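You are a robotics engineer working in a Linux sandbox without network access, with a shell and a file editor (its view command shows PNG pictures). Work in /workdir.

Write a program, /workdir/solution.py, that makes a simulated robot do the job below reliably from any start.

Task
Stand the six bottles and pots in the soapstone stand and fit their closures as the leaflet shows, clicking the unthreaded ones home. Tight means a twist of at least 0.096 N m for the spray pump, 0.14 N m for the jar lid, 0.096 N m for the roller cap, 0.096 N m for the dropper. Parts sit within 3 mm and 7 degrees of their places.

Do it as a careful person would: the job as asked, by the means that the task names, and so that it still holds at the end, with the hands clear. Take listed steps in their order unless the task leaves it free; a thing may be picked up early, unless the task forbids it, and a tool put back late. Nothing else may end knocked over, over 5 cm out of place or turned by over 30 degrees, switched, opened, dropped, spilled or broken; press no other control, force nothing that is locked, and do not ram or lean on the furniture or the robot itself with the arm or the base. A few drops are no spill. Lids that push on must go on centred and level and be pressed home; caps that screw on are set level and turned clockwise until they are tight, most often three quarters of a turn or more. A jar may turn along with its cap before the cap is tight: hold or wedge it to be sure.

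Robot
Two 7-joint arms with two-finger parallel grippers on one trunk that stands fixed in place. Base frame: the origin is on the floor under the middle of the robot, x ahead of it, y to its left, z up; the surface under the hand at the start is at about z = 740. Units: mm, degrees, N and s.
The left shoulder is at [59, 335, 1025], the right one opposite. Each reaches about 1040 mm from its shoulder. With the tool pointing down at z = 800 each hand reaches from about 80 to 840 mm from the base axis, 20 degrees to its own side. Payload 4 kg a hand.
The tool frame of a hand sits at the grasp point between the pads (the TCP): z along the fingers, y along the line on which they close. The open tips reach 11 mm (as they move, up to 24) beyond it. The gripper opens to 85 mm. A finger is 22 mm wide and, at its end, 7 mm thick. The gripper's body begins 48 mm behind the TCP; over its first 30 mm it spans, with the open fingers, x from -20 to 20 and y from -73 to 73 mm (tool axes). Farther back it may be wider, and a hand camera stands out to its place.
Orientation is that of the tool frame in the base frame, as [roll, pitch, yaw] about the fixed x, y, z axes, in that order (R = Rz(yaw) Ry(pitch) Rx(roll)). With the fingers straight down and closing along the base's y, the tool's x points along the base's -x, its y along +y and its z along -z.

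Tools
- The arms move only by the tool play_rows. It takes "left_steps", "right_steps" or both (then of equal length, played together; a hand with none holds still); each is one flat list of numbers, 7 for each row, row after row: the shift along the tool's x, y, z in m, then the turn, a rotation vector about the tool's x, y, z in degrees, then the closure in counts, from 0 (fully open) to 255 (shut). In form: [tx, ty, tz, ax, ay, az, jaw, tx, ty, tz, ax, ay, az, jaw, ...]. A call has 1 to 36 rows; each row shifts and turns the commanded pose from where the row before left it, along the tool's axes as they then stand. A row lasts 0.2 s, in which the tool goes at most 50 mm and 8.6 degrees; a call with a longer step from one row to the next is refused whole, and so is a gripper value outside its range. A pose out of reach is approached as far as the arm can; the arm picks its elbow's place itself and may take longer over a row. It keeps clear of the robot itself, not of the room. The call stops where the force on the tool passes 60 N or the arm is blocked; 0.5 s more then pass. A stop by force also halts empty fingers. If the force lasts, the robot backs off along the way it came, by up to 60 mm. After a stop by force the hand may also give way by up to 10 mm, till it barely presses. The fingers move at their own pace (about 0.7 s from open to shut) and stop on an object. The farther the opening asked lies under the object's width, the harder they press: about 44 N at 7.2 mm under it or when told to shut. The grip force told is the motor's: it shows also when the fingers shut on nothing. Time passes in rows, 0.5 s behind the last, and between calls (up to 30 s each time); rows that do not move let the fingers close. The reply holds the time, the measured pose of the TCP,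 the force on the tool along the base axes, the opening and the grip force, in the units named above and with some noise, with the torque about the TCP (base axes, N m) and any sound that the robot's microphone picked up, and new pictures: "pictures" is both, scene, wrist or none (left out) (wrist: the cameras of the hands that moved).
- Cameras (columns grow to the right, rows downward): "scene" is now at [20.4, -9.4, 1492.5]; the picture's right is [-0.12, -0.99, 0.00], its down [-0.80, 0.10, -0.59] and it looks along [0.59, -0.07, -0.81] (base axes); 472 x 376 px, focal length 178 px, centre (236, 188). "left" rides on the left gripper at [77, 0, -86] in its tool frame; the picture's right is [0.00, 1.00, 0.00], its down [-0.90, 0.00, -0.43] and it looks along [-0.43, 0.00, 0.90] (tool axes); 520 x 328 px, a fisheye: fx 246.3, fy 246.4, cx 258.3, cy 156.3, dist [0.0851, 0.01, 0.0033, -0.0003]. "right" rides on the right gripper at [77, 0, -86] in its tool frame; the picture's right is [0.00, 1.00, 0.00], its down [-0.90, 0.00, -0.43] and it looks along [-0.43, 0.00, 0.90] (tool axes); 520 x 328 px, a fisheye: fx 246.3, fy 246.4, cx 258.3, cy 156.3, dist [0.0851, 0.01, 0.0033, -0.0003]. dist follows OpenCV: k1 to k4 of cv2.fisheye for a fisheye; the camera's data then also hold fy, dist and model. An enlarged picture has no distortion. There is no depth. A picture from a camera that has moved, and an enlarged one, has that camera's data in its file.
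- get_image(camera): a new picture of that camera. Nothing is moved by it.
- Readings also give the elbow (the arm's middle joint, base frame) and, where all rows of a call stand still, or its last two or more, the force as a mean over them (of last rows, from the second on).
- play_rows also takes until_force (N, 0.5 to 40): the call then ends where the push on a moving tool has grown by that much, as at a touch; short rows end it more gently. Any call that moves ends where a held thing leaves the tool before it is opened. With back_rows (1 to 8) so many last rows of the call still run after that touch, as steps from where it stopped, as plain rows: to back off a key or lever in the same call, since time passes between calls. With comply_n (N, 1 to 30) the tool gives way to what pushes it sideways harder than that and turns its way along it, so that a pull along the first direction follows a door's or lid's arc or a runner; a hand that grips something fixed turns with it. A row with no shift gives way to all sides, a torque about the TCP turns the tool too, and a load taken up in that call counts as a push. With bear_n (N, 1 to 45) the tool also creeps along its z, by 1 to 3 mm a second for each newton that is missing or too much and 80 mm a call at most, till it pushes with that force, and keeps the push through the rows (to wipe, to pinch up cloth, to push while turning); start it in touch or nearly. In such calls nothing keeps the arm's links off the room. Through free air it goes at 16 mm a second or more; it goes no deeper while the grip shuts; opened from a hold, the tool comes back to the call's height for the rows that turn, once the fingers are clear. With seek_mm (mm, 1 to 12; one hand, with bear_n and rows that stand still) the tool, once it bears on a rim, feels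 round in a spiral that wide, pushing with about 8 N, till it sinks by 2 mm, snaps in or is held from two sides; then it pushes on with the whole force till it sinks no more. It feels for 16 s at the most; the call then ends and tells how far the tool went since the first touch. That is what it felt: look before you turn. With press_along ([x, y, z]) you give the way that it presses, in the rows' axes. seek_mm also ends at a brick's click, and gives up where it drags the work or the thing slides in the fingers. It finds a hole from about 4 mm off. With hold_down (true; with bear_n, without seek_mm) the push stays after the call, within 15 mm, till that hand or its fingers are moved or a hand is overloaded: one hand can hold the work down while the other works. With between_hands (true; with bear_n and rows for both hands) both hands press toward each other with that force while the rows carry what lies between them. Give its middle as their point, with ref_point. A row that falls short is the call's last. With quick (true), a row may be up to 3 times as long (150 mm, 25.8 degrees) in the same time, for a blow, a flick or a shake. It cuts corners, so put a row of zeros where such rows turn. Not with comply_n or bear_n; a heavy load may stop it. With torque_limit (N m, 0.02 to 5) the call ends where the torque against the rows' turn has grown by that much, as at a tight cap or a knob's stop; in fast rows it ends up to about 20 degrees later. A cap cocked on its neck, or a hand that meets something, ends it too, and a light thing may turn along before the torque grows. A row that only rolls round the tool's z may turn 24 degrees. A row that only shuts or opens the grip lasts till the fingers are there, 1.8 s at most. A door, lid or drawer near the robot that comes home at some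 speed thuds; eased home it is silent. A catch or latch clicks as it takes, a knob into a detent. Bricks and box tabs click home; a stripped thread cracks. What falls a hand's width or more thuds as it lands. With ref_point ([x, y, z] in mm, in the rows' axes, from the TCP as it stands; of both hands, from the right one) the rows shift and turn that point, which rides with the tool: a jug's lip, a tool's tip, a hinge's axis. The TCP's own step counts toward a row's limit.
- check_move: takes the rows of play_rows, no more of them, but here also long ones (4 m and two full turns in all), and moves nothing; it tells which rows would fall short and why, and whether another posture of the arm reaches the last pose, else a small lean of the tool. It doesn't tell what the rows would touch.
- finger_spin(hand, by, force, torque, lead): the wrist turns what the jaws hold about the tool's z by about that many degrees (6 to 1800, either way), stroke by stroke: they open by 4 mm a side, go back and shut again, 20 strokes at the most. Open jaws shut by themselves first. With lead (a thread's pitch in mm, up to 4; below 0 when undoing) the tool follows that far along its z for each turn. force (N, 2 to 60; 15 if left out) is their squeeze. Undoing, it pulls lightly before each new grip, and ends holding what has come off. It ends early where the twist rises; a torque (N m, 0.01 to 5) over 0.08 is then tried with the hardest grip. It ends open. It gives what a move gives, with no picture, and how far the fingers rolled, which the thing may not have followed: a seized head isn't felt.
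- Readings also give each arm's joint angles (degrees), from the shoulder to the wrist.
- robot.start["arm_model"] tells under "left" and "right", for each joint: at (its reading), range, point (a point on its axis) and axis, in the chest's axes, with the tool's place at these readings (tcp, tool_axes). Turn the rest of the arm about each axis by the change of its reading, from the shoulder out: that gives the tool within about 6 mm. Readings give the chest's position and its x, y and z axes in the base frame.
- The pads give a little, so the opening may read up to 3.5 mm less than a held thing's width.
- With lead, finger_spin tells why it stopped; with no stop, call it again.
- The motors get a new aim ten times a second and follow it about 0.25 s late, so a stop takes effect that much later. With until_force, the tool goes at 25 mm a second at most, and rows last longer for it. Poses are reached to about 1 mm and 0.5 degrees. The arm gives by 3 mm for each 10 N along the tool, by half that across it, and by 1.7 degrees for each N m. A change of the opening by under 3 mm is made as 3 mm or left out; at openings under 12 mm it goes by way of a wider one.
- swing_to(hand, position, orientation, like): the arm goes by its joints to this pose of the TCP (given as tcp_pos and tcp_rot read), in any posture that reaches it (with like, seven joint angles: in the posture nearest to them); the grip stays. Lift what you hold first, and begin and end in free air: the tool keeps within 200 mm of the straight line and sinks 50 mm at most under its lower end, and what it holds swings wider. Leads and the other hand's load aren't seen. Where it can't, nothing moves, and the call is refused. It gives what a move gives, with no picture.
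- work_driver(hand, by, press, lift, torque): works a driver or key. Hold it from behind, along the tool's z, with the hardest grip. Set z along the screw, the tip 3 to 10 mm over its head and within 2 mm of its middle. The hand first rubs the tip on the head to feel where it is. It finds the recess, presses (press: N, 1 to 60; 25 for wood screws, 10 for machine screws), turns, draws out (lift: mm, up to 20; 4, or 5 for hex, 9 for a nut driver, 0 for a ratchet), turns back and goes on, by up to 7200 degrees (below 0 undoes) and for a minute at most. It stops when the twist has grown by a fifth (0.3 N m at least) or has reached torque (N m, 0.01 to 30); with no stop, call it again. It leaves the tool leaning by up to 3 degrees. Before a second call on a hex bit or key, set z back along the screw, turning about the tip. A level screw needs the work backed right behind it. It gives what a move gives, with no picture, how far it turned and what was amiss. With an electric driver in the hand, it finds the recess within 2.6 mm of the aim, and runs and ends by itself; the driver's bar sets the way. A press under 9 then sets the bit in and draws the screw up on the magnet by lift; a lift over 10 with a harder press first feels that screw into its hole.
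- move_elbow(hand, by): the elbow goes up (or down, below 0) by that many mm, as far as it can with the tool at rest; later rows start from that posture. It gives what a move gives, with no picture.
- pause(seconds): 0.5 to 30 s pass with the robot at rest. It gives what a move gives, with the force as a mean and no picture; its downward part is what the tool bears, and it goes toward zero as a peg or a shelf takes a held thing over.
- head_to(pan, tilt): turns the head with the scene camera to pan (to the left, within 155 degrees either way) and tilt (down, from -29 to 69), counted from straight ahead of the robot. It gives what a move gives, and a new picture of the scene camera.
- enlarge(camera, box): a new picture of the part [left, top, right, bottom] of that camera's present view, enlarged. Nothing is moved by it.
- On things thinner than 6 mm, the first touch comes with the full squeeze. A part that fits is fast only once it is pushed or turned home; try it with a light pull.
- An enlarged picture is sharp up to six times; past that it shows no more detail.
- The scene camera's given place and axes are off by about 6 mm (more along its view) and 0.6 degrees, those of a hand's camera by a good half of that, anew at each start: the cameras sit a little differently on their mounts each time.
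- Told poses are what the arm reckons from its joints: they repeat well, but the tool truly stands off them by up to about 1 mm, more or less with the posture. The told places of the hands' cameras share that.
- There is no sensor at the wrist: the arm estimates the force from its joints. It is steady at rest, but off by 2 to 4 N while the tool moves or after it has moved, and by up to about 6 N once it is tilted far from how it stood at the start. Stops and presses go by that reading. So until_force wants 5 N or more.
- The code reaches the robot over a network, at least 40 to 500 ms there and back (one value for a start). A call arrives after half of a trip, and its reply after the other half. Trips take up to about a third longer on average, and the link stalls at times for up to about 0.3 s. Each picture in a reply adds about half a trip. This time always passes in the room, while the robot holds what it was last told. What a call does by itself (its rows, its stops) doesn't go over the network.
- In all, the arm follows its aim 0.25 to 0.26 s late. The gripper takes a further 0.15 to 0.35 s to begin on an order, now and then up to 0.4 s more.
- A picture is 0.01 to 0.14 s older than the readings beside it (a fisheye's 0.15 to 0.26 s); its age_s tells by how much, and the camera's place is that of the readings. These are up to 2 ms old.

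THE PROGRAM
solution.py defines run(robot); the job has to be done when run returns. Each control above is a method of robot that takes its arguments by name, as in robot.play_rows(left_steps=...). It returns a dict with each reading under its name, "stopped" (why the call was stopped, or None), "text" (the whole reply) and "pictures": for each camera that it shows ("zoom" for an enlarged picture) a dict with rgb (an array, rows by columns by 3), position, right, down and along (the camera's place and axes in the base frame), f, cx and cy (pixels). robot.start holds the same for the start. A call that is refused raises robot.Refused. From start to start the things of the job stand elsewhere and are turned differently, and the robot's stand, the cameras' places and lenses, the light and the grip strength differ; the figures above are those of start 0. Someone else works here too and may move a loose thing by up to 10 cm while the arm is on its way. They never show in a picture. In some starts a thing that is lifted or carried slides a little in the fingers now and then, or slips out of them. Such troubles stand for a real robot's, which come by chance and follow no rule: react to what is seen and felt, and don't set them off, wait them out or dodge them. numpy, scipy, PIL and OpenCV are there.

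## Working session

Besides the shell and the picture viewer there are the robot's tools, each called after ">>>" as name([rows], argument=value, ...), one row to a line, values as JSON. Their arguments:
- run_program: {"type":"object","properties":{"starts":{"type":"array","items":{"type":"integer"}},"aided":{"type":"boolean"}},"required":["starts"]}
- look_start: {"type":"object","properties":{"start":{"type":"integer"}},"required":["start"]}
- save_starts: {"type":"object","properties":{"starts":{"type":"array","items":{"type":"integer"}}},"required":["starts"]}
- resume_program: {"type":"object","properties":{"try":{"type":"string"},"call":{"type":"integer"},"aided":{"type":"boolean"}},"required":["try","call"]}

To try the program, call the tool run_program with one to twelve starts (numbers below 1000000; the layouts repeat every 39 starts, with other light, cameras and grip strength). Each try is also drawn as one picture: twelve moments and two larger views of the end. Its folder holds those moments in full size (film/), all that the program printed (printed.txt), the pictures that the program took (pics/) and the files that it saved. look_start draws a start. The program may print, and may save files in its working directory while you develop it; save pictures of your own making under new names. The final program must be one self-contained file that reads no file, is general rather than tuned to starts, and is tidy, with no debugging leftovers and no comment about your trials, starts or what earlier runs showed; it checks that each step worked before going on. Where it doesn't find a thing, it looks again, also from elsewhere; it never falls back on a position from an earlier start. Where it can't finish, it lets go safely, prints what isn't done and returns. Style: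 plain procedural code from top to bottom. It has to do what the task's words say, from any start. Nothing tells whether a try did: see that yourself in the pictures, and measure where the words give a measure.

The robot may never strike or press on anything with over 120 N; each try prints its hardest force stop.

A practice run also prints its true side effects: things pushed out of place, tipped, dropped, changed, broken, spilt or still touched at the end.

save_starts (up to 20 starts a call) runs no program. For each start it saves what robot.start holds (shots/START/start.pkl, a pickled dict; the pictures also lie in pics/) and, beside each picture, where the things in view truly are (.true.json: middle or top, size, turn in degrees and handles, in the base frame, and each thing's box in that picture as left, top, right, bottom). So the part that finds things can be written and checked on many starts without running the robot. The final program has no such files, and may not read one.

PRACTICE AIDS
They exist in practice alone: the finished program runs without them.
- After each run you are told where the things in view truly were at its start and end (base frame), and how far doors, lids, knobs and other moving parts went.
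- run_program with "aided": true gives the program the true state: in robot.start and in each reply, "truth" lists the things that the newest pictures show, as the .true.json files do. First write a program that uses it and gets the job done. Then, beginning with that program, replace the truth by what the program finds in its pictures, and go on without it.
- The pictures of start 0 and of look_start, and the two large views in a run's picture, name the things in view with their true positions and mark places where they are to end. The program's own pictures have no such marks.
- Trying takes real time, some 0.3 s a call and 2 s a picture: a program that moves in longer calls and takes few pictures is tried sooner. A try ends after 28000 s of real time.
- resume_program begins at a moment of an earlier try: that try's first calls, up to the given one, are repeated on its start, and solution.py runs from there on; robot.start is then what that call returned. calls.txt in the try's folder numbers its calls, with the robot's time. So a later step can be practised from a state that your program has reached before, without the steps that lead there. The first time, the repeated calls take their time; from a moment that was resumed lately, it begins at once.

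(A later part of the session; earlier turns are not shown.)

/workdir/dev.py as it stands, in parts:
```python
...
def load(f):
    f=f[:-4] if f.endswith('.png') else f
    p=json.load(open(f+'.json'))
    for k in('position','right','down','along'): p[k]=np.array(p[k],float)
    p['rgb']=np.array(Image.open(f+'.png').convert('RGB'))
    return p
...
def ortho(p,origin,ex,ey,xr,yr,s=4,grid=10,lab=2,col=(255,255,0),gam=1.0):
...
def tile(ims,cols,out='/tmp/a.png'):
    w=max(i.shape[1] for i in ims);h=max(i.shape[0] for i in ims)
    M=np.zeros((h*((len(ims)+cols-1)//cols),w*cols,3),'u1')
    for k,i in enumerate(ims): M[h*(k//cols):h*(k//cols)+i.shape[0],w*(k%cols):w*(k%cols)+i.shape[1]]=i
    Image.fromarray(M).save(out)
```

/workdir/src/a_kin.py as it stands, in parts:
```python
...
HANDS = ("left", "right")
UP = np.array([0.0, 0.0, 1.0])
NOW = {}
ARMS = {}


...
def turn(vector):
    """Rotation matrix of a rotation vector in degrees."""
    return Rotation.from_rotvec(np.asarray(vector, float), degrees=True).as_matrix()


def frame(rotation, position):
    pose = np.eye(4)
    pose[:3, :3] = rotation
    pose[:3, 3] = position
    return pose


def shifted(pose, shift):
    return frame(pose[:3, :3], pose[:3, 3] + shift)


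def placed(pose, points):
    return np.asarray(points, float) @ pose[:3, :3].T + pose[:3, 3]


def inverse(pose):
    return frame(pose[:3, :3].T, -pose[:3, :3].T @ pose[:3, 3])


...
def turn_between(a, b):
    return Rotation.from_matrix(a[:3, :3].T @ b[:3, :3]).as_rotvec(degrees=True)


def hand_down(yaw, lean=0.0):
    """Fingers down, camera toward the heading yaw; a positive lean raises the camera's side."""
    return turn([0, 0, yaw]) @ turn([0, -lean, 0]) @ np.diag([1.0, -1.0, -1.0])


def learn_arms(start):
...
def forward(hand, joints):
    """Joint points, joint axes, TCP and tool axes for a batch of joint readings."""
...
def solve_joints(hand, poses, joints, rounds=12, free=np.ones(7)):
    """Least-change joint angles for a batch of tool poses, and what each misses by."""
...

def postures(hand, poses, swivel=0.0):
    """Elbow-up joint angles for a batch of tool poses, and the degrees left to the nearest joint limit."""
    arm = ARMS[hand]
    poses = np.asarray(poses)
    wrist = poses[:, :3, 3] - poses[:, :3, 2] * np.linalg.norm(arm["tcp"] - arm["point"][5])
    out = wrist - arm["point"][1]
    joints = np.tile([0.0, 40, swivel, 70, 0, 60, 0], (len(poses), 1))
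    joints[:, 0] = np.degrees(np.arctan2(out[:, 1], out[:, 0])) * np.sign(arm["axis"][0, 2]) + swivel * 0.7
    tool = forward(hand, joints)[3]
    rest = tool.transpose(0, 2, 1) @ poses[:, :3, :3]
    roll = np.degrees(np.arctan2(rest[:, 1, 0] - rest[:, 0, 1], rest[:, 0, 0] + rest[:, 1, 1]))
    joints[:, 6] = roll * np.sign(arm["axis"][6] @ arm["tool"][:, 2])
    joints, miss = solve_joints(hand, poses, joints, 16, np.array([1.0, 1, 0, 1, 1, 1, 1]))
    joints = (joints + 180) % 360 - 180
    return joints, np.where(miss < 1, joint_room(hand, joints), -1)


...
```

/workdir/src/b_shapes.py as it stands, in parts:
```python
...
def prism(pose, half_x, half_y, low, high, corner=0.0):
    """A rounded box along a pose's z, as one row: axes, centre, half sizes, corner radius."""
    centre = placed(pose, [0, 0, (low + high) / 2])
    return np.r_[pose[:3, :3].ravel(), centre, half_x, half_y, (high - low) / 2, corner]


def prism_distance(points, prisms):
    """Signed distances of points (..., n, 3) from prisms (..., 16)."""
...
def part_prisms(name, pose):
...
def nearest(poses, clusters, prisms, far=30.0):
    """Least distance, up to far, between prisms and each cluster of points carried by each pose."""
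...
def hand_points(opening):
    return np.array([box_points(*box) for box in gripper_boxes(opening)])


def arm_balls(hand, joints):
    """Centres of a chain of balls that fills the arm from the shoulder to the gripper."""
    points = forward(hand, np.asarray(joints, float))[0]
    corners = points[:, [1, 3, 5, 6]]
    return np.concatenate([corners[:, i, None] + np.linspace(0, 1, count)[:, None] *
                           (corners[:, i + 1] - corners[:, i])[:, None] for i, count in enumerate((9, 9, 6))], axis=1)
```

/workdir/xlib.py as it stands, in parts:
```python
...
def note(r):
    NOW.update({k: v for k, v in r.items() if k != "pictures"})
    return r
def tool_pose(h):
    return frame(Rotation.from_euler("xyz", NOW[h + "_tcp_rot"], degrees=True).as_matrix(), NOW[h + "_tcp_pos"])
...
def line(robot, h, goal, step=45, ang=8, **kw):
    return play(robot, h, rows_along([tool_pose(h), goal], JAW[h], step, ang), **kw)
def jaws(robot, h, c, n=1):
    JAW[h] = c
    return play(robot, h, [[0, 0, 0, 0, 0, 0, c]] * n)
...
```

View /tmp/a.png

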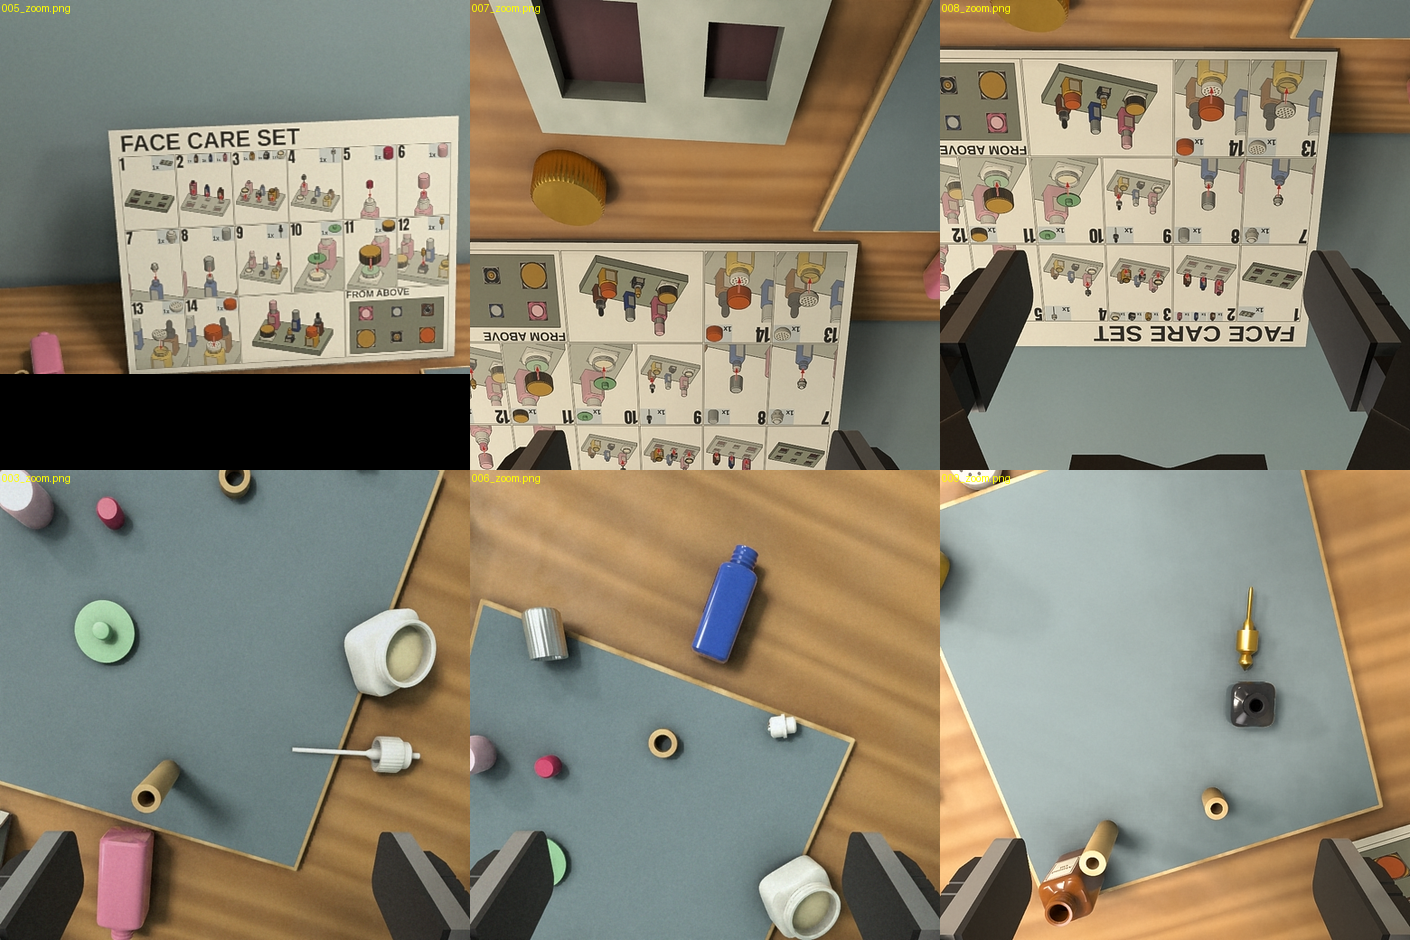

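```bash
cd /workdir && python3 -c "
import pickle
s=pickle.load(open('shots/0/start.pkl','rb'))
print(s['arm_model']['left']['range']); print([k for k in s]); print(s['text'][:1500])
"
cat > x3.py <<'E'
def swing(robot, h, g, swivel=0):
    q, room = postures(h, [g], swivel)
    t0 = NOW['time_s']; q0 = np.array(NOW[h+'_joint angles'])
    try:
        r = note(robot.swing_to(hand=h, position=[float(x) for x in g[:3,3]], orientation=[float(x) for x in Rotation.from_matrix(g[:3,:3]).as_euler('xyz', degrees=True)], like=[float(x) for x in q[0]]))
    except robot.Refused as e:
        print('refused', e); return
    print('swing dt %.1f'%(NOW['time_s']-t0), 'dq', np.abs(q[0]-q0).max().round(), 'q-like', (np.array(NOW[h+'_joint angles'])-q[0]).round(1), 'err', (tool_pose(h)[:3,3]-g[:3,3]).round(1), turn_between(g, tool_pose(h)).round(1), r['stopped'])
    return r
def run(robot):
    np.set_printoptions(precision=2, suppress=True, linewidth=170)
    note(robot.start); learn_arms(robot.start)
    r = swing(robot, 'left', frame(hand_down(0, 25), [400, 280, 1050])); print(r['text'][:300])
    swing(robot, 'right', frame(hand_down(0, 25), [450, -300, 1000]))
    swing(robot, 'right', frame(hand_down(0, 25), [450, -300, 1000]), 30)
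    swing(robot, 'right', frame(hand_down(170, 0), [450, -300, 1000]), 0)
    swing(robot, 'right', frame(hand_down(-170, 0), [450, -300, 1000]), 0)
    swing(robot, 'right', frame(hand_down(60, 80), [500, -150, 1000]), 0)
    swing(robot, 'right', frame(hand_down(0, 0), [450, -150, 950]), 0)
    h='right'
    for d in ([.3,0,0],[.3,0,0],[.3,0,0],[-.3,0,0],[-.3,0,0],[-1,0,0],[0,1,0],[0,-.5,0],[0,0,.5],[0,0,-.5],[0,0,0],[0,0,-30],[0,0,30]):
        a = tool_pose(h); t0=NOW['time_s']
        line(robot, h, shifted(a, d)); b = tool_pose(h); t1=NOW['time_s']
        note(robot.pause(seconds=0.5))
        print(d, b[:3,3]-a[:3,3], tool_pose(h)[:3,3]-a[:3,3], turn_between(a, tool_pose(h)), round(t1-t0,2), NOW[h+'_wrist_force'], NOW[h+'_moment'])
    for tw in ([.3,0,0],[0,.3,0],[0,0,.3],[0,0,-.3]):
        a = tool_pose(h)
        line(robot, h, a @ frame(turn(tw), [0,0,0]))
        print(tw, tool_pose(h)[:3,3]-a[:3,3], turn_between(a, tool_pose(h)))
    out=[]
    for c in list(range(0, 256, 15)) + [200,150,100,50,0]:
        jaws(robot, h, c); out.append((c, NOW[h+'_gripper_width'], NOW[h+'_finger_force']))
    print(out)
    for box in ([108,0,408,190],[78,10,258,190],[0,0,520,190]):
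        p = robot.enlarge(camera=h, box=box)['pictures']['zoom']
        print(box, p['rgb'].shape, p['f'], p['cx'], p['cy'], [k for k in p])
    for by in (60, 200):
        q0=np.array(NOW[h+'_joint angles']); t0=NOW['time_s']
        r = note(robot.finger_spin(hand=h, by=by))
        print(by, np.array(NOW[h+'_joint angles'])-q0, NOW['time_s']-t0, r['text'][:500], [k for k in r if not k.startswith(('left','right'))])
E
cat src/a_kin.py xlib.py x3.py > solution.py
```

```text
[[-175.0, 175.0], [-126.0, 126.0], [-175.0, 175.0], [2.0, 145.0], [-175.0, 175.0], [-117.0, 117.0], [-175.0, 175.0]]
['stopped', 'text', 'time_s', 'left_tcp_pos', 'left_tcp_rot', 'left_wrist_force', 'left_moment', 'left_gripper_width', 'left_finger_force', 'left_joint angles', 'left_elbow', 'right_tcp_pos', 'right_tcp_rot', 'right_wrist_force', 'right_moment', 'right_gripper_width', 'right_finger_force', 'right_joint angles', 'right_elbow', 'chest position', 'chest axes', 'head pan, tilt', 'pictures', 'arm_model']
time_s: 0.0
left_tcp_pos: [477.2, 259.1, 1025.0]
left_tcp_rot: [180.0, 0.0, 180.0]
left_wrist_force: [0.0, 0.0, 0.0]
left_moment: [0.0, 0.0, 0.0]
left_gripper_width: 85.3
left_finger_force: 0.1
left_joint angles: [-10.5, 19.4, -27.7, 89.4, 9.3, 73.5, 161.5]
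left_elbow: [193.9, 361.2, 1422.8]
right_tcp_pos: [444.7, -116.5, 1046.6]
right_tcp_rot: [180.0, 0.0, 180.0]
right_wrist_force: [0.0, 0.0, 0.0]
right_moment: [0.0, 0.0, 0.0]
right_gripper_width: 85.3
right_finger_force: 0.1
right_joint angles: [6.8, 21.6, -32.3, 83.2, 11.6, 78.5, 140.4]
right_elbow: [210.9, -318.0, 1417.1]
chest position: [0.2, 0.1, 1024.7]
chest axes: [[1.0, 0.0, 0.0], [0.0, 1.0, 0.0], [0.0, 0.0, 1.0]]
head pan, tilt: [-7.0, 53.6]
```

>>> run_program(starts=[0])

```text
start 0: the program ran to its end; ended at 136 s after 65 calls; force stops 0; side effects: none; picture: runs/008_start0/film.png
truly, at the start (base frame, mm): soapstone stand middle [531.0, -63.0, 751.0], turned -3.0 degrees; rose water bottle middle [810.0, 201.0, 758.0], turned 101.0 degrees; roller bottle middle [411.0, 208.0, 753.0], turned 146.0 degrees; almond oil bottle middle [736.0, -512.0, 784.0], turned -90.0 degrees; cream jar middle [586.0, 332.0, 766.0], turned -44.0 degrees; kohl pot middle [653.0, -353.0, 770.0], turned -108.0 degrees; powder shaker middle [497.0, -544.0, 781.0], turned 42.0 degrees; inner disc middle [630.0, 140.0, 757.0], turned 76.0 degrees; spray pump middle [658.0, 337.0, 752.0], turned -75.0 degrees; spray nozzle middle [557.0, 127.0, 757.0], turned -4.0 degrees; spray cap middle [567.0, 75.0, 763.0], turned 165.0 degrees; jar lid middle [711.0, -145.0, 752.0], turned 129.0 degrees; roller ball insert middle [474.0, 271.0, 758.0], turned -108.0 degrees; roller cap middle [472.0, 102.0, 762.0], turned 174.0 degrees; dropper middle [607.0, -616.0, 753.0], turned 106.0 degrees; sifter middle [446.0, -478.0, 747.0], turned -147.0 degrees
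truly, at the end (base frame, mm): soapstone stand middle [531.0, -63.0, 751.0], turned -3.0 degrees; rose water bottle middle [810.0, 201.0, 758.0], turned 101.0 degrees; roller bottle middle [411.0, 208.0, 753.0], turned 146.0 degrees; almond oil bottle middle [736.0, -512.0, 784.0], turned -90.0 degrees; cream jar middle [586.0, 332.0, 766.0], turned -44.0 degrees; kohl pot middle [653.0, -353.0, 770.0], turned -108.0 degrees; powder shaker middle [497.0, -544.0, 781.0], turned 42.0 degrees; inner disc middle [630.0, 140.0, 757.0], turned 76.0 degrees; spray pump middle [658.0, 337.0, 752.0], turned -75.0 degrees; spray nozzle middle [557.0, 127.0, 757.0], turned -4.0 degrees; spray cap middle [567.0, 75.0, 763.0], turned 165.0 degrees; jar lid middle [711.0, -145.0, 752.0], turned 129.0 degrees; roller ball insert middle [474.0, 271.0, 758.0], turned -108.0 degrees; roller cap middle [472.0, 102.0, 762.0], turned 174.0 degrees; dropper middle [607.0, -616.0, 753.0], turned 106.0 degrees; sifter middle [446.0, -478.0, 747.0], turned -147.0 degrees
 0.26, 0.11]
[0, 0, -30] [  0.4   0.2 -30. ] [ -0.1  -0.2 -30.1] [0.1 0.  0. ] 0.8 [-0.1, 0.2, 0.3] [-0.22, -0.08, 0.01]
[0, 0, 30] [-0.1  0.2 29.7] [ 0.1  0.4 29.8] [-0.1 -0.1  0. ] 0.8 [0.4, 0.1, -0.2] [-0.08, 0.11, 0.3]
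[0.3, 0, 0] [0. 0. 0.] [ 0.   0.1 -0. ]
[0, 0.3, 0] [-0.1 -0.2 -0.2] [ 0.3  0.3 -0. ]
[0, 0, 0.3] [ 0.   0.3 -0.2] [-0.   0.   0.5]
[0, 0, -0.3] [0. 0. 0.] [ 0.  -0.  -0.5]
[(0, 85.3, 0.1), (15, 80.3, 0.1), (30, 75.1, 0.0), (45, 69.9, 0.1), (60, 65.3, 0.1), (75, 60.1, 0.0), (90, 55.1, 0.1), (105, 49.9, 0.0), (120, 45.2, 0.1), (135, 40.0, 0.0), (150, 35.1, 0.1), (165, 29.9, 0.0), (180, 25.2, 0.0), (195, 20.0, 0.1), (210, 15.1, 0.0), (225, 9.9, 0.0), (240, 4.4, 0.0), (255, 0.0, 34.7), (200, 17.9, 0.0), (150, 34.8, 0.0), (100, 52.0, 0.0), (50, 68.9, 0.1), (0, 84.8, 0.1)]
[108, 0, 408, 190] (520, 520, 3) 345.7 260.4 369.1 ['position', 'right', 'down', 'along', 'f', 'cx', 'cy', 'age_s', 'rgb']
[78, 10, 258, 190] (520, 520, 3) 556.4 520.6 426.9 ['position', 'right', 'down', 'along', 'f', 'cx', 'cy', 'age_s', 'rgb']
[0, 0, 520, 190] (520, 520, 3) 155.4 256.6 323.6 ['position', 'right', 'down', 'along', 'f', 'cx', 'cy', 'age_s', 'rgb']
60 [0. 0. 0. 0. 0. 0. 0.] 3.3999999999999773 time_s: 133.7
left_tcp_pos: [400.0, 280.1, 1049.9]
left_tcp_rot: [-179.9, -24.9, -0.2]
left_wrist_force: [-0.6, -0.7, -1.1]
left_mean force: [-0.67, -0.77, -1.09]
left_moment: [0.24, -0.01, 0.2]
left_gripper_width: 85.3
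left_finger_force: 0.1
left_joint angles: [10.4, -10.9, -2.1, 120.9, 6.7, 45.9, -16.0]
left_elbow: [-18.1, 350.0, 1437.8]
right_tcp_pos: [449.0, -149.3, 949.8]
right_tcp_rot: [-179.7, -0.3, 0.0]
right_wrist_force: [0.1, 0.3, 0.4]
right_mean force: [0.09, 0.38, 0.38]
right_moment: ['stopped', 'text', 'time_s', 'chest position', 'chest axes', 'head pan, tilt', 'fingers rolled', 'strokes', 'pictures']
200 [0. 0. 0. 0. 0. 0. 0.] 2.1000000000000227 time_s: 135.8
left_tcp_pos: [400.1, 280.1, 1049.9]
left_tcp_rot: [-179.9, -24.9, -0.2]
left_wrist_force: [-0.7, -0.7, -1.1]
left_mean force: [-0.68, -0.72, -1.1]
left_moment: [0.23, -0.01, 0.2]
left_gripper_width: 85.3
left_finger_force: 0.0
left_joint angles: [10.4, -10.9, -2.1, 120.9, 6.7, 45.9, -16.0]
left_elbow: [-18.1, 350.0, 1437.8]
right_tcp_pos: [449.0, -149.3, 949.8]
right_tcp_rot: [-179.7, -0.3, 0.0]
right_wrist_force: [0.1, 0.4, 0.4]
right_mean force: [0.09, 0.35, 0.37]
right_moment:  ['stopped', 'text', 'time_s', 'chest position', 'chest axes', 'head pan, tilt', 'fingers rolled', 'strokes', 'pictures']
```

```bash
cd /workdir && head -c 4200 runs/008_start0/printed.txt; echo; tail -n 8 runs/008_start0/calls.txt | cut -c1-250; nproc; ps aux --sort=-%cpu | head -5
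```

```text
swing dt 9.7 dq 179.0 q-like [-2.7  0.2 -2.1 -0.1 -1.  -0.   1.3] err [0.  0.1 0. ] [ 0.  -0.1  0.2] None
time_s: 9.7
left_tcp_pos: [400.0, 280.1, 1050.0]
left_tcp_rot: [-179.9, -24.9, -0.2]
left_wrist_force: [-0.3, -0.3, 0.1]
left_moment: [0.13, -0.01, 0.11]
left_gripper_width: 85.3
left_finger_force: 0.0
left_joint angles: [10.4, -10.9, -2.1, 120.9, 6.7, 45.9, -16.0]
left_elbow: [-18.1, 350.0, 1437.8]
swing dt 8.3 dq 150.0 q-like [-2.4  0.2 -2.3 -0.3 -0.2  0.1  0.2] err [ 0.4 -0.3 -0.3] [-0.  -0.2  0.1] None
swing dt 2.2 dq 33.0 q-like [-8.8  0.4 -8.5 -0.5 -1.   0.2  1. ] err [ 0.4 -0.4  0.6] [-0.  -0.1 -0. ] None
swing dt 9.6 dq 177.0 q-like [-0.6  0.1 -0.8 -0.1  0.2  0.  -0.5] err [0.2 0.1 0.2] [-0.  -0.   0.2] None
swing dt 17.8 dq 339.0 q-like [ 1.1 -0.1  1.5  0.1 -0.4 -0.1  0.3] err [ 0.1 -0.2  0.2] [ 0.  -0.1  0.2] None
swing dt 18.1 dq 345.0 q-like [ 1.1  0.1  1.5 -0.3  0.3  0.9 -0.7] err [0.3 0.1 0.3] [0.3 0.1 0.2] None
swing dt 10.5 dq 195.0 q-like [ 0.2  0.1  0.3 -0.1 -0.2  0.1  0.1] err [0.6 0.2 0.2] [-0.  -0.   0.1] None
[0.3, 0, 0] [-0.3  0.1  0.2] [-0.2  0.1  0.2] [ 0.   0.  -0.1] 0.8 [1.6, -0.5, 0.5] [0.03, 0.18, 0.09]
[0.3, 0, 0] [-0.1  0.   0. ] [-0.1  0.   0. ] [0. 0. 0.] 0.8 [1.6, -0.4, 0.4] [0.02, 0.18, 0.1]
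[0.3, 0, 0] [ 0.8 -0.3  0. ] [ 0.6 -0.2  0. ] [0. 0. 0.] 0.8 [1.3, -0.5, 0.4] [0.02, 0.11, -0.02]
[-0.3, 0, 0] [0. 0. 0.] [0. 0. 0.] [0. 0. 0.] 0.8 [1.3, -0.6, 0.3] [0.02, 0.12, -0.02]
[-0.3, 0, 0] [-0.8  0.2  0. ] [-0.6  0.2  0.1] [0. 0. 0.] 0.8 [1.6, -0.4, 0.0] [0.04, 0.26, 0.01]
[-1, 0, 0] [-1.2  0.1 -0.1] [-1.   0.1  0. ] [0. 0. 0.] 0.8 [1.7, -0.5, 0.2] [0.03, 0.26, 0.11]
[0, 1, 0] [0. 0. 0.] [0. 0. 0.] [0. 0. 0.] 0.7 [1.8, -0.5, 0.2] [0.04, 0.26, 0.12]
[0, -0.5, 0] [0. 0. 0.] [0. 0. 0.] [0. 0. 0.] 0.8 [1.8, -0.6, 0.3] [0.04, 0.26, 0.11]
[0, 0, 0.5] [0. 0. 0.] [-0.1  0.   0. ] [0. 0. 0.] 0.8 [1.7, -0.5, 0.3] [0.04, 0.26, 0.11]
[0, 0, -0.5] [0. 0. 0.] [0. 0. 0.] [0. 0. 0.] 0.8 [1.8, -0.5, 0.2] [0.03, 0.26, 0.12]
[0, 0, 0] [0. 0. 0.] [0. 0. 0.] [0. 0. 0.] 0.8 [1.8, -0.5, 0.3] [0.03, 0.26, 0.11]
[0, 0, -30] [  0.4   0.2 -30. ] [ -0.1  -0.2 -30.1] [0.1 0.  0. ] 0.8 [-0.1, 0.2, 0.3] [-0.22, -0.08, 0.01]
[0, 0, 30] [-0.1  0.2 29.7] [ 0.1  0.4 29.8] [-0.1 -0.1  0. ] 0.8 [0.4, 0.1, -0.2] [-0.08, 0.11, 0.3]
[0.3, 0, 0] [0. 0. 0.] [ 0.   0.1 -0. ]
[0, 0.3, 0] [-0.1 -0.2 -0.2] [ 0.3  0.3 -0. ]
[0, 0, 0.3] [ 0.   0.3 -0.2] [-0.   0.   0.5]
[0, 0, -0.3] [0. 0. 0.] [ 0.  -0.  -0.5]
[(0, 85.3, 0.1), (15, 80.3, 0.1), (30, 75.1, 0.0), (45, 69.9, 0.1), (60, 65.3, 0.1), (75, 60.1, 0.0), (90, 55.1, 0.1), (105, 49.9, 0.0), (120, 45.2, 0.1), (135, 40.0, 0.0), (150, 35.1, 0.1), (165, 29.9, 0.0), (180, 25.2, 0.0), (195, 20.0, 0.1), (210, 15.1, 0.0), (225, 9.9, 0.0), (240, 4.4, 0.0), (255, 0.0, 34.7), (200, 17.9, 0.0), (150, 34.8, 0.0), (100, 52.0, 0.0), (50, 68.9, 0.1), (0, 84.8, 0.1)]
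[108, 0, 408, 190] (520, 520, 3) 345.7 260.4 369.1 ['position', 'right', 'down', 'along', 'f', 'cx', 'cy', 'age_s', 'rgb']
[78, 10, 258, 190] (520, 520, 3) 556.4 520.6 426.9 ['position', 'right', 'down', 'along', 'f', 'cx', 'cy', 'age_s', 'rgb']
[0, 0, 520, 190] (520, 520, 3) 155.4 256.6 323.6 ['position', 'right', 'down', 'along', 'f', 'cx', 'cy', 'age_s', 'rgb']
60 [0. 0. 0. 0. 0. 0. 0.] 3.3999999999999773 time_s: 133.7
left_tcp_pos: [400.0, 280.1, 1049.9]
left_tcp_rot: [-179.9, -24.9, -0.2]
left_wrist_force: [-0.6, -0.7, -1.1]
left_mean force: [-0.67, -0.77, -1.09]
left_moment: [0.24, -0.01, 0.2]
left_gripper_width: 85.3
left_finger_force: 0.1
left_joint angles: [10.4, -10.9, -2.1, 120.9, 6.7, 45.9, -16.0]
left_elbow: [-18.1, 350.0, 1437.8]
right_tcp_pos: [449.0, -149.3, 949.8]
right_tcp_rot: [-179.7, -0.3, 0.0]
right_wrist_force: [0.1, 0.3, 0.4]
right_mean force: [0.09, 0.38, 0.38]
right_moment: ['stopped', 'text', 'time_s', 'chest position', 'chest axes', 'head pan, tilt', 'fingers rolled', 'strokes', 'pictures']
200 [0. 0. 0. 0. 0. 0. 0.] 2.1000000000000227 time_s: 135.8
left_tcp_pos: [400.1, 280.1, 1049.9]
left_tcp_rot: [-179.9, -24.9, -0.2]
left_wrist_force: [-0.7, -0.7, -1.1]
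left_mean force: [-0.68, -0.72, -1.1]
left_moment: [0.23, -0.01, 0.2]
left_gripper_width: 85.3
left_finger_force: 0.0
left_joint angles: [10.4, -10.9, -2
58 127.9 s play_rows
59 129.1 s play_rows
60 130.3 s play_rows
61 130.4 s enlarge
62 130.6 s enlarge
63 130.7 s enlarge
64 133.7 s finger_spin
65 135.8 s finger_spin
2
USER       PID %CPU %MEM    VSZ   RSS TTY      STAT START   TIME COMMAND
root      1594  0.2  0.0      0     0 ?        I    02:26   0:04 [kdamond.0]
root         1  0.2  0.3  65900 13660 ?        S<Ll 01:45   0:10 /process_api --firecracker-init --addr 0.0.0.0:2024 --max-ws-buffer-size 32768 --block-local-connections --log-vsock-port 5002 --control-vsock-port 5001 --listen-vsock-port 2024 --tcp-readiness-only --auth-required
root      2143  0.0  0.0      0     0 ?        I    02:50   0:00 [kworker/1:1-virtio_vsock]
```

```bash
cd /workdir && cat > t11.py <<'E'
from dev import *
ims=[]
for s in range(0,39,3):
    p=load(f'shots/{s}/pics/000_scene')
    o=ortho(p,[1200,800,740],np.array([0,-1,0]),np.array([-1,0,0]),(0,1700),(0,1100),s=.22,grid=0)
    for x in (975,): o[int((1200-x)*.22),::4]=255
    for y in (485,): o[::4,int((800-y)*.22)]=255
    cv2.putText(o,str(s),(2,14),0,.5,(255,255,0))
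    ims.append(o)
tile(ims[:12],4)
E
python3 t11.py
```

```text
(no output)
```

View /tmp/a.png

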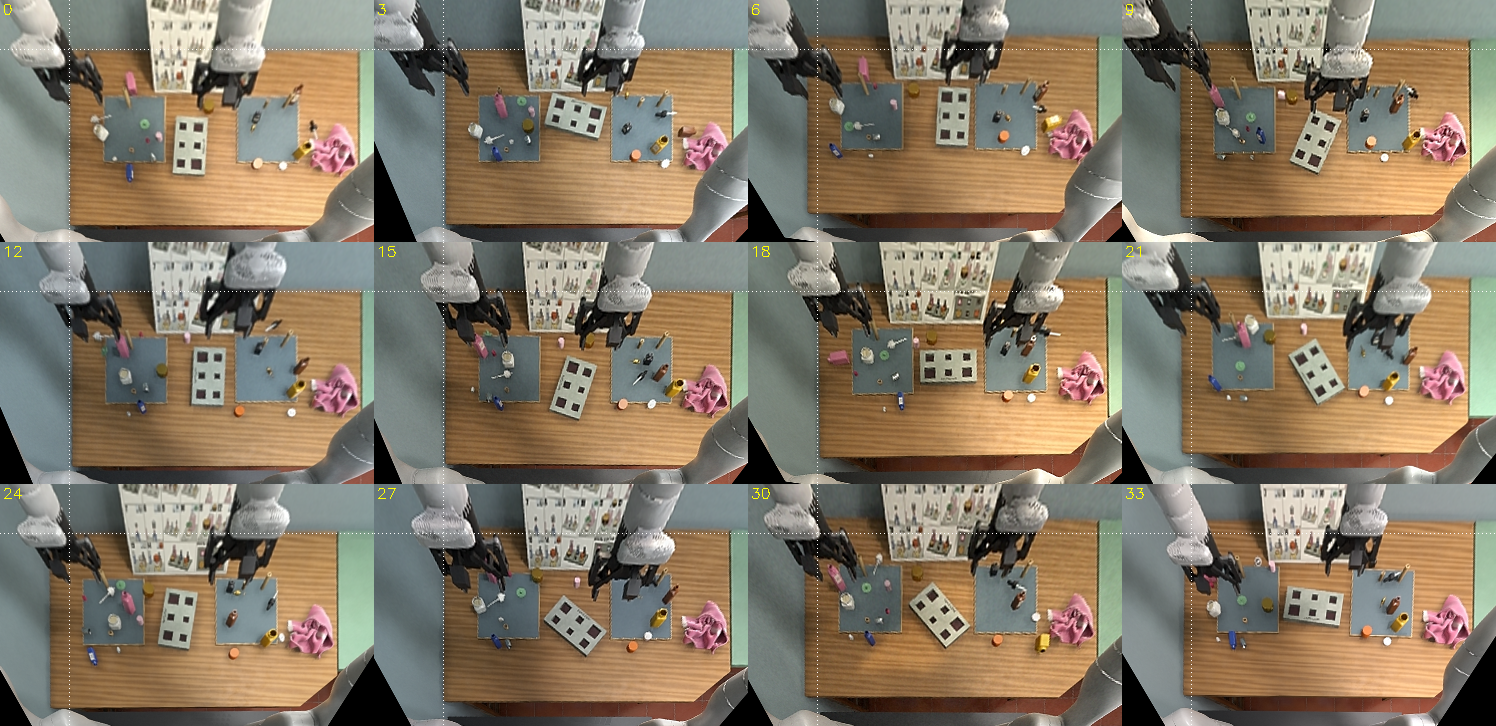

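```bash
cd /workdir && df -h . | tail -1 && python3 - <<'E'
import re
s=open('src/a_kin.py').read()
i=s.index('def postures')
s=s[:i]+'''def postures(hand, poses, swivel):
    """Elbow-up joint angles for a batch of tool poses, once for each way that the wrist can bend."""
    arm = ARMS[hand]
    upper, lower, end = np.linalg.norm(np.diff([*arm["point"][[1, 3, 5]], arm["tcp"]], axis=0), axis=1)
    wrist = poses[:, :3, 3] - poses[:, :3, 2] * end
    out = wrist - arm["point"][1]
    span = np.linalg.norm(out, axis=1)
    bend = np.arccos(np.clip((span ** 2 - upper ** 2 - lower ** 2) / (2 * upper * lower), -0.9, 0.99))
    ahead, aside = (lower * np.sin(bend) * part(np.radians(swivel)) for part in (np.cos, np.sin))
    along = upper + lower * np.cos(bend)
    joints = np.zeros((len(poses), 7))
    joints[:, 1] = np.arccos(np.clip(out[:, 2] / np.hypot(along, ahead), -1, 1)) - np.arctan2(ahead, along)
    outward = along * np.sin(joints[:, 1]) + ahead * np.cos(joints[:, 1])
    joints[:, 0] = (np.arctan2(out[:, 1], out[:, 0]) - np.arctan2(-aside, outward)) * np.sign(arm["axis"][0, 2])
    joints[:, 3] = bend
    joints = np.degrees(joints)
    joints[:, 2] = swivel
    axes, _, tool = forward(hand, joints)[1:]
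    basis = np.stack([np.cross(axes[:, 5], axes[:, 4]), axes[:, 5], axes[:, 4]], axis=2)
    rest = basis.transpose(0, 2, 1) @ poses[:, :3, :3] @ tool.transpose(0, 2, 1) @ basis
    joints[:, 4:] = np.degrees([np.arctan2(rest[:, 1, 2], rest[:, 0, 2]), np.arccos(np.clip(rest[:, 2, 2], -1, 1)),
                                np.arctan2(rest[:, 2, 1], -rest[:, 2, 0])]).T
    joints, miss = solve_joints(hand, poses, joints, 5, np.array([1.0, 1, 0, 1, 1, 1, 1]))
    both = np.array([joints, joints * [1, 1, 1, 1, 1, -1, 1] + [0, 0, 0, 0, 180, 0, 180]])
    both = (both + 180) % 360 - 180
    return both, np.where(miss < 1, joint_room(hand, both), -1)


def joint_room(hand, joints):
    """Degrees left to the nearest joint limit."""
    low, high = ARMS[hand]["range"].T
    return np.minimum(joints - low, high - joints).min(axis=-1)


def tool_poses(hand, joints):
    tcp, tool = forward(hand, joints)[2:]
    poses = np.tile(np.eye(4), (len(joints), 1, 1))
    poses[:, :3, :3], poses[:, :3, 3] = tool, tcp
    return poses
'''
open('src/a_kin.py','w').write(s)
E
cat > t12.py <<'E'
exec(open('src/a_kin.py').read())
import pickle,time
np.set_printoptions(precision=1,suppress=True,linewidth=170)
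st=pickle.load(open('shots/0/start.pkl','rb'));learn_arms(st)
print(forward('right',np.zeros((1,7)))[1][0])
print({k:(v if k!='rgb' else 0) for k,v in st['pictures']['left'].items()})
rng=np.random.default_rng(0)
for h in HANDS:
  for sw in (0,25,-25,50,-50):
    q=rng.uniform([-60,-20,0,20,-170,-110,-170],[60,70,0,135,170,110,170],(2000,7));q[:,2]=sw
    P=tool_poses(h,q);ok=P[:,2,3]<1200
    t=time.time();b,room=postures(h,P[ok],sw)
    err=np.abs(b-q[ok]).max(2).min(0)
    P2=tool_poses(h,b[1]);e2=np.linalg.norm(P2[:,:3,3]-P[ok][:,:3,3],axis=1)
    print(h,sw,ok.sum(),(room.max(0)>0).mean(),(err<2).mean(),np.percentile(e2,[50,95]),round(time.time()-t,2))
P=np.array([frame(hand_down(y,l),[600,-50,850]) for y in(0,60,120,180,-60) for l in (90,60)])
b,room=postures('right',P,0);print(np.c_[b[0],room[0],b[1][:,4:],room[1]])
E
python3 t12.py
```

```text
/dev/vda        252G  1.8G   80G   3% /
[[ 0.  0.  1.]
 [ 0.  1.  0.]
 [-0.  0. -1.]
 [ 0.  1. -0.]
 [-0. -0. -1.]
 [-0.  1.  0.]
 [-0. -0. -1.]]
{'position': array([ 401.2,  259.2, 1111.9]), 'right': array([ 0.,  1., -0.]), 'down': array([ 0.9, -0. ,  0.4]), 'along': array([ 0.4, -0. , -0.9]), 'f': 246.3, 'cx': 258.3, 'cy': 156.3, 'fy': 246.4, 'dist': array([ 0.1,  0. ,  0. , -0. ]), 'model': 'fisheye', 'age_s': 0.233, 'rgb': 0}
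left 0 913 0.9934282584884995 0.9791894852135816 [0.6 0.6] 0.03
left 25 882 0.9036281179138322 0.9342403628117913 [0.6 0.9] 0.03
left -25 810 0.8716049382716049 0.9271604938271605 [0.6 1. ] 0.03
left 50 723 0.4578146611341632 0.7704011065006916 [ 0.6 97. ] 0.02
left -50 685 0.4394160583941606 0.7576642335766424 [  0.6 119.8] 0.02
right 0 880 0.9875 0.9693181818181819 [0.6 0.7] 0.03
right 25 857 0.9953325554259043 0.970828471411902 [0.6 0.7] 0.03
right -25 836 0.9976076555023924 0.9700956937799043 [0.6 0.7] 0.03
right 50 750 0.9986666666666667 0.9866666666666667 [0.6 0.7] 0.02
right -50 708 0.9957627118644068 0.981638418079096 [0.6 0.7] 0.02
[[  50.4   70.9    0.   115.5  129.4   94.1  175.1   -0.1  -50.6  -94.1   -4.9   22.9]
 [  45.7   47.5    0.   117.7  126.4   50.4 -166.3    8.7  -53.6  -50.4   13.7   27.3]
 [   1.6   70.6    0.   111.6 -121.6   91.2 -178.1   -3.1   58.4  -91.2    1.9   25.8]
 [   6.6   48.3    0.   114.3 -116.3   50.8  161.9   13.1   63.7  -50.8  -18.1   30.7]
 [   0.9   92.9    0.    26.3  -74.8  115.1  122.6    1.9  105.2 -115.1  -57.4    1.9]
 [   4.    71.8    0.    46.9  -51.4   95.3  127.7   21.7  128.6  -95.3  -52.3   21.7]
 [  17.3  146.3    0.     3.  -175.   129.3    2.    -1.     5.  -129.3 -178.    -1. ]
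 [  17.8  124.     0.     3.  -163.8  158.8    6.5   -1.    16.2 -158.8 -173.5   -1. ]
 [  54.8   87.7    0.    39.7   74.3  109.5 -130.2    7.5 -105.7 -109.5   49.8    7.5]
 [  51.5   68.5    0.    55.    53.7   89.3 -129.2   27.7 -126.3  -89.3   50.8   27.7]]
```

```bash
cd /workdir && python3 - <<'E'
exec(open('src/a_kin.py').read())
import pickle
np.set_printoptions(precision=1,suppress=True,linewidth=170)
st=pickle.load(open('shots/0/start.pkl','rb'));learn_arms(st)
for h in HANDS:
    p,a,t,R=forward(h,np.zeros((1,7)));print(np.c_[p[0],a[0]],t,R)
E
```

```text
[[  60.2  330.1  896.3    0.     0.    -1. ]
 [  60.2  335.5 1024.7    0.     1.     0. ]
 [  60.2  341.8 1235.1    0.     0.     1. ]
 [  60.3  335.5 1445.4   -0.     1.    -0. ]
 [  60.2  329.1 1653.8    0.     0.     1. ]
 [  60.2  329.  1759.8    0.     1.    -0. ]
 [  60.3  328.8 1927.3    0.     0.     1. ]] [[  60.2  328.8 2069.3]] [[[-1. -0.  0.]
  [ 0. -1.  0.]
  [ 0.  0.  1.]]]
[[  60.2 -329.9  896.3    0.     0.     1. ]
 [  60.2 -335.2 1024.7    0.     1.     0. ]
 [  60.2 -341.6 1235.1   -0.     0.    -1. ]
 [  60.2 -335.3 1445.4    0.     1.    -0. ]
 [  60.2 -328.9 1653.9   -0.    -0.    -1. ]
 [  60.3 -328.7 1759.7   -0.     1.     0. ]
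 [  60.2 -328.6 1927.1   -0.    -0.    -1. ]] [[  60.2 -328.6 2069.2]] [[[-1. -0.  0.]
  [ 0. -1.  0.]
  [ 0.  0.  1.]]]
```

```bash
cd /workdir && python3 - <<'E'
s=open('src/a_kin.py').read()
s=s.replace('''    joints[:, 0] = (np.arctan2(out[:, 1], out[:, 0]) - np.arctan2(-aside, outward)) * np.sign(arm["axis"][0, 2])
    joints[:, 3] = bend
    joints = np.degrees(joints)
    joints[:, 2] = swivel
''','''    joints[:, 0] = np.arctan2(out[:, 1], out[:, 0]) + np.arctan2(aside, outward)
    joints[:, 2], joints[:, 3] = np.radians(swivel), bend
    joints = np.degrees(joints)
    joints[:, [0, 2]] *= np.sign(arm["axis"][0, 2])
''')
s=s.replace('''NOW = {}
ARMS = {}
''','''LINK = {}      # the robot
NOW = {}       # its newest readings
ARMS = {}      # joint axes of each arm
CAMERAS = {}   # lens, mount and measured correction of each hand's camera
ROOM = {}      # table, walls, boards and what else stays where it is
POSES = {}     # where each loose thing was last seen
HELD = {}      # hand: (part, its pose in the tool frame)
JAWS = {}      # hand: opening asked for


class Setback(Exception):
    """A step did not go as planned."""
''')
open('src/a_kin.py','w').write(s)
E
python3 t12.py | sed -n 9,18p
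cat > src/c_motion.py <<'E'


def call(control, **arguments):
    try:
        reply = getattr(LINK["robot"], control)(**arguments)
    except LINK["robot"].Refused as refusal:
        raise Setback(f"{control} was refused: {refusal}")
    NOW.update(reply)
    return reply


def tool(hand):
    return frame(Rotation.from_euler("xyz", NOW[hand + "_tcp_rot"], degrees=True).as_matrix(), NOW[hand + "_tcp_pos"])


def angles(hand):
    return np.array(NOW[hand + "_joint angles"], float)


def width(hand):
    return float(np.clip(NOW[hand + "_gripper_width"], 0, 85))


def other(hand):
    return HANDS[hand == "left"]


def arm_prisms(hand):
    """An arm with a wide berth round it, for the other arm to keep away from."""
    points = forward(hand, angles(hand)[None])[0][0]
    corners = [*points[[1, 3, 5]], tool(hand)[:3, 3]]
    rows = []
    for start, end, radius in zip(corners[:-1], corners[1:], (85, 85, 125)):
        axes = Rotation.align_vectors([end - start], [UP])[0].as_matrix()
        rows.append(prism(frame(axes, start), radius, radius, -60, np.linalg.norm(end - start) + 45, radius))
    return rows


def obstacles(hand, skip=()):
    rows = list(ROOM["fixtures"].values()) + arm_prisms(other(hand))
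    for name, pose in POSES.items():
        if name not in skip:
            rows += part_prisms(name, pose)
    return np.array(rows)


def part_clusters(name, pose):
    skin = PARTS[name]["skin"]
    thirds = np.array_split(skin[np.argsort(skin[:, 2], kind="stable")], 3)
    return placed(pose, [third[np.linspace(0, len(third) - 1, 152).astype(int)] for third in thirds])


def carried(hand):
    """Clusters of points on the hand and on what it holds, in the tool frame."""
    clusters = hand_points(width(hand))
    return np.concatenate([clusters, part_clusters(*HELD[hand])]) if hand in HELD else clusters


def arm_gaps(hand, joints, prisms):
    balls = arm_balls(hand, joints)
    prisms = prisms[prisms[:, 12:15].max(axis=1) > 25]
    gaps = prism_distance(balls.reshape(-1, 3), prisms).min(axis=0).reshape(len(joints), -1)
    return gaps.min(axis=1) - 50


def path_gaps(hand, joints, prisms):
    gaps = nearest(tool_poses(hand, joints), carried(hand), prisms).min(axis=1)
    return np.minimum(gaps, arm_gaps(hand, joints, prisms) - 8)


def best_postures(hand, poses, near, prisms):
    """For each tool pose the handiest joint angles and a cost, which is infinite out of reach."""
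    poses = np.asarray(poses)
    best, cost = np.zeros((len(poses), 7)), np.full(len(poses), np.inf)
    for swivel in (0, 22, -22, 45, -45, 70, -70):
        todo = np.nonzero(cost > abs(swivel) / 30)[0]
        for joints, room in zip(*postures(hand, poses[todo], swivel)) if len(todo) else ():
            gap = np.full(len(todo), -1.0)
            if (room > 6).any():
                gap[room > 6] = arm_gaps(hand, joints[room > 6], prisms)
            price = (abs(swivel) / 30 + np.abs(joints - near).max(axis=1) / 120 + np.maximum(0, 20 - room) / 7
                     + np.maximum(0, 45 - gap) / 12 + np.maximum(0, 20 - np.abs(joints[:, 5])) / 12
                     + np.maximum(0, 32 - joints[:, 3]) / 6)
            better = (gap > 20) & (joints[:, 3] > 18) & (price < cost[todo])
            best[todo[better]], cost[todo[better]] = joints[better], price[better]
    return best, cost


def between(start, end, step=10.0, angle=4.0):
    """Poses along the straight way from start to end, both included."""
    twist, shift = turn_between(start, end), end[:3, 3] - start[:3, 3]
    count = int(max(1, np.ceil(np.linalg.norm(shift) / step), np.ceil(np.linalg.norm(twist) / angle)))
    return np.array([frame(start[:3, :3] @ turn(twist * share), start[:3, 3] + shift * share)
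                     for share in np.linspace(0, 1, count + 1)])


def follow(hand, joints, start, end):
    """The joint angles that rows from start to end will pass through, or None where the arm can't follow."""
    path = [np.asarray(joints, float)]
    for pose in between(start, end, 12, 5)[1:]:
        joints, miss = solve_joints(hand, pose[None], path[-1][None], 6)
        if miss[0] > 1 or joint_room(hand, joints[0]) < 2 or joints[0, 3] < 12:
            return None
        path.append(joints[0])
    return np.array(path)


def play(hand, rows, **options):
    """Play rows of shift (mm) and turn (degrees); returns the last reply."""
    counts = int(round(np.clip(255 * (1 - JAWS[hand] / 85), 0, 255)))
    for at in range(0, len(rows), 36):
        steps = [float(x) for row in rows[at:at + 36] for x in (*np.divide(row[:3], 1000), *row[3:], counts)]
        reply = call("play_rows", **{hand + "_steps": steps}, **options)
        if reply["stopped"]:
            break
    return reply


def rows_between(start, end, step, angle):
    poses = between(start, end, step, angle)
    return [[*(inverse(a) @ b)[:3, 3], *turn_between(a, b)] for a, b in zip(poses[:-1], poses[1:])]


def check_arrival(hand, goal, reply):
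    if reply["stopped"] or np.linalg.norm(tool(hand)[:3, 3] - goal[:3, 3]) > 4 or \
            np.linalg.norm(turn_between(tool(hand), goal)) > 3:
        raise Setback(f"the {hand} hand did not get there: {reply['stopped']}")


def glide(hand, goal, step=40.0, angle=8.0):
    check_arrival(hand, goal, play(hand, rows_between(tool(hand), goal, step, angle)))


def feel(hand, goal, force, step=4.0):
    """Go straight toward a goal; True if something was touched on the way."""
    return bool(play(hand, rows_between(tool(hand), goal, step, 2), until_force=force)["stopped"])


def set_jaws(hand, opening):
    JAWS[hand] = opening
    return play(hand, [np.zeros(6)])


def swing(hand, joints, goal):
    """Go by the joints, in pieces so short that the arm keeps to the way that was checked."""
    start = angles(hand)
    pieces = int(np.abs(joints - start)[:6].max() // 70) + 1
    for share in np.arange(1, pieces + 1) / pieces:
        like = start + share * (joints - start)
        pose = goal if share == 1 else tool_poses(hand, like[None])[0]
        check_arrival(hand, pose, call("swing_to", hand=hand, position=pose[:3, 3].tolist(), like=like.tolist(),
                                       orientation=Rotation.from_matrix(pose[:3, :3]).as_euler("xyz", True).tolist()))


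def joint_line(hand, start, end):
    coarse = tool_poses(hand, np.linspace(start, end, 9))[:, :3, 3]
    length = np.linalg.norm(np.diff(coarse, axis=0), axis=1).sum() + 2.5 * np.abs(end - start).max()
    return np.linspace(start, end, int(length / 12) + 2)


def route(hand, joints, start, goal, posture, prisms):
    """Legs (pose, joint angles or None for a straight line) that lead clear of everything, or None."""
    ends = path_gaps(hand, np.array([joints, posture]), prisms)
    margins = np.minimum(ends - 1.5, 12)
    straight = follow(hand, joints, start, goal) if np.abs(posture - joints).max() < 60 else None
    if straight is not None and np.abs(straight[-1] - posture).max() < 14 and \
            path_gaps(hand, straight, prisms).min() > max(margins.min(), 5):
        return [(goal, None)]
    for rise in (0, 50, 110, 180, 260):
        level = min(start[2, 3], goal[2, 3]) + rise
        tops = [shifted(pose, UP * max(0, level - pose[2, 3])) for pose in (start, goal)]
        lifts = [follow(hand, *leg) for leg in zip((joints, posture), (start, goal), tops)]
        if any(lift is None or path_gaps(hand, lift, prisms).min() < margin for lift, margin in zip(lifts, margins)):
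            continue
        if path_gaps(hand, joint_line(hand, lifts[0][-1], lifts[1][-1]), prisms).min() > 12:
            return [(tops[0], None), (tops[1], lifts[1][-1]), (goal, None)]
    return None


def travel(hand, goal, posture=None):
    """Bring the hand to a pose in free air without touching anything."""
    prisms = obstacles(hand)
    if posture is None:
        posture, cost = (row[0] for row in best_postures(hand, [goal], angles(hand), prisms))
        if not np.isfinite(cost):
            raise Setback(f"the {hand} hand can't reach {goal[:3, 3].round()}")
    legs = route(hand, angles(hand), tool(hand), goal, posture, prisms)
    side = 1 if hand == "left" else -1
    for stop in [frame(hand_down(yaw), [420, side * y, 1080]) for y in (130, 260) for yaw in (0, 90, -90)]:
        if legs is None:
            middle = postures(hand, stop[None], 0)[0][0, 0]
            halves = [route(hand, angles(hand), tool(hand), stop, middle, prisms),
                      route(hand, middle, stop, goal, posture, prisms)]
            legs = None if None in halves else halves[0] + halves[1]
    if legs is None:
        raise Setback(f"the {hand} hand has no free way to {goal[:3, 3].round()}")
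    for pose, joints in legs:
        if joints is not None:
            swing(hand, joints, pose)
        elif np.linalg.norm(pose[:3, 3] - tool(hand)[:3, 3]) > 2 or np.linalg.norm(turn_between(pose, tool(hand))) > 1:
            glide(hand, pose)


def rest(hand):
    """Take an arm out of the way, to its own side."""
    goal = frame(hand_down(0, -10), [300, 330, 1080] if hand == "left" else [280, -560, 1080])
    if np.linalg.norm(tool(hand)[:3, 3] - goal[:3, 3]) > 20:
        travel(hand, goal)
E
```

```text
left 0 913 0.9934282584884995 0.9791894852135816 [0.6 0.6] 0.03
left 25 882 0.9569160997732427 0.0 [0.6 0.6] 0.03
left -25 810 0.9617283950617284 0.0 [0.6 0.6] 0.02
left 50 723 0.9156293222683264 0.0 [0.6 0.6] 0.02
left -50 685 0.9284671532846716 0.0 [0.6 0.6] 0.02
right 0 880 0.9875 0.9693181818181819 [0.6 0.7] 0.03
right 25 857 0.9953325554259043 0.970828471411902 [0.6 0.7] 0.02
right -25 836 0.9976076555023924 0.9700956937799043 [0.6 0.7] 0.03
right 50 750 0.9986666666666667 0.9866666666666667 [0.6 0.7] 0.02
right -50 708 0.9957627118644068 0.981638418079096 [0.6 0.7] 0.02
```

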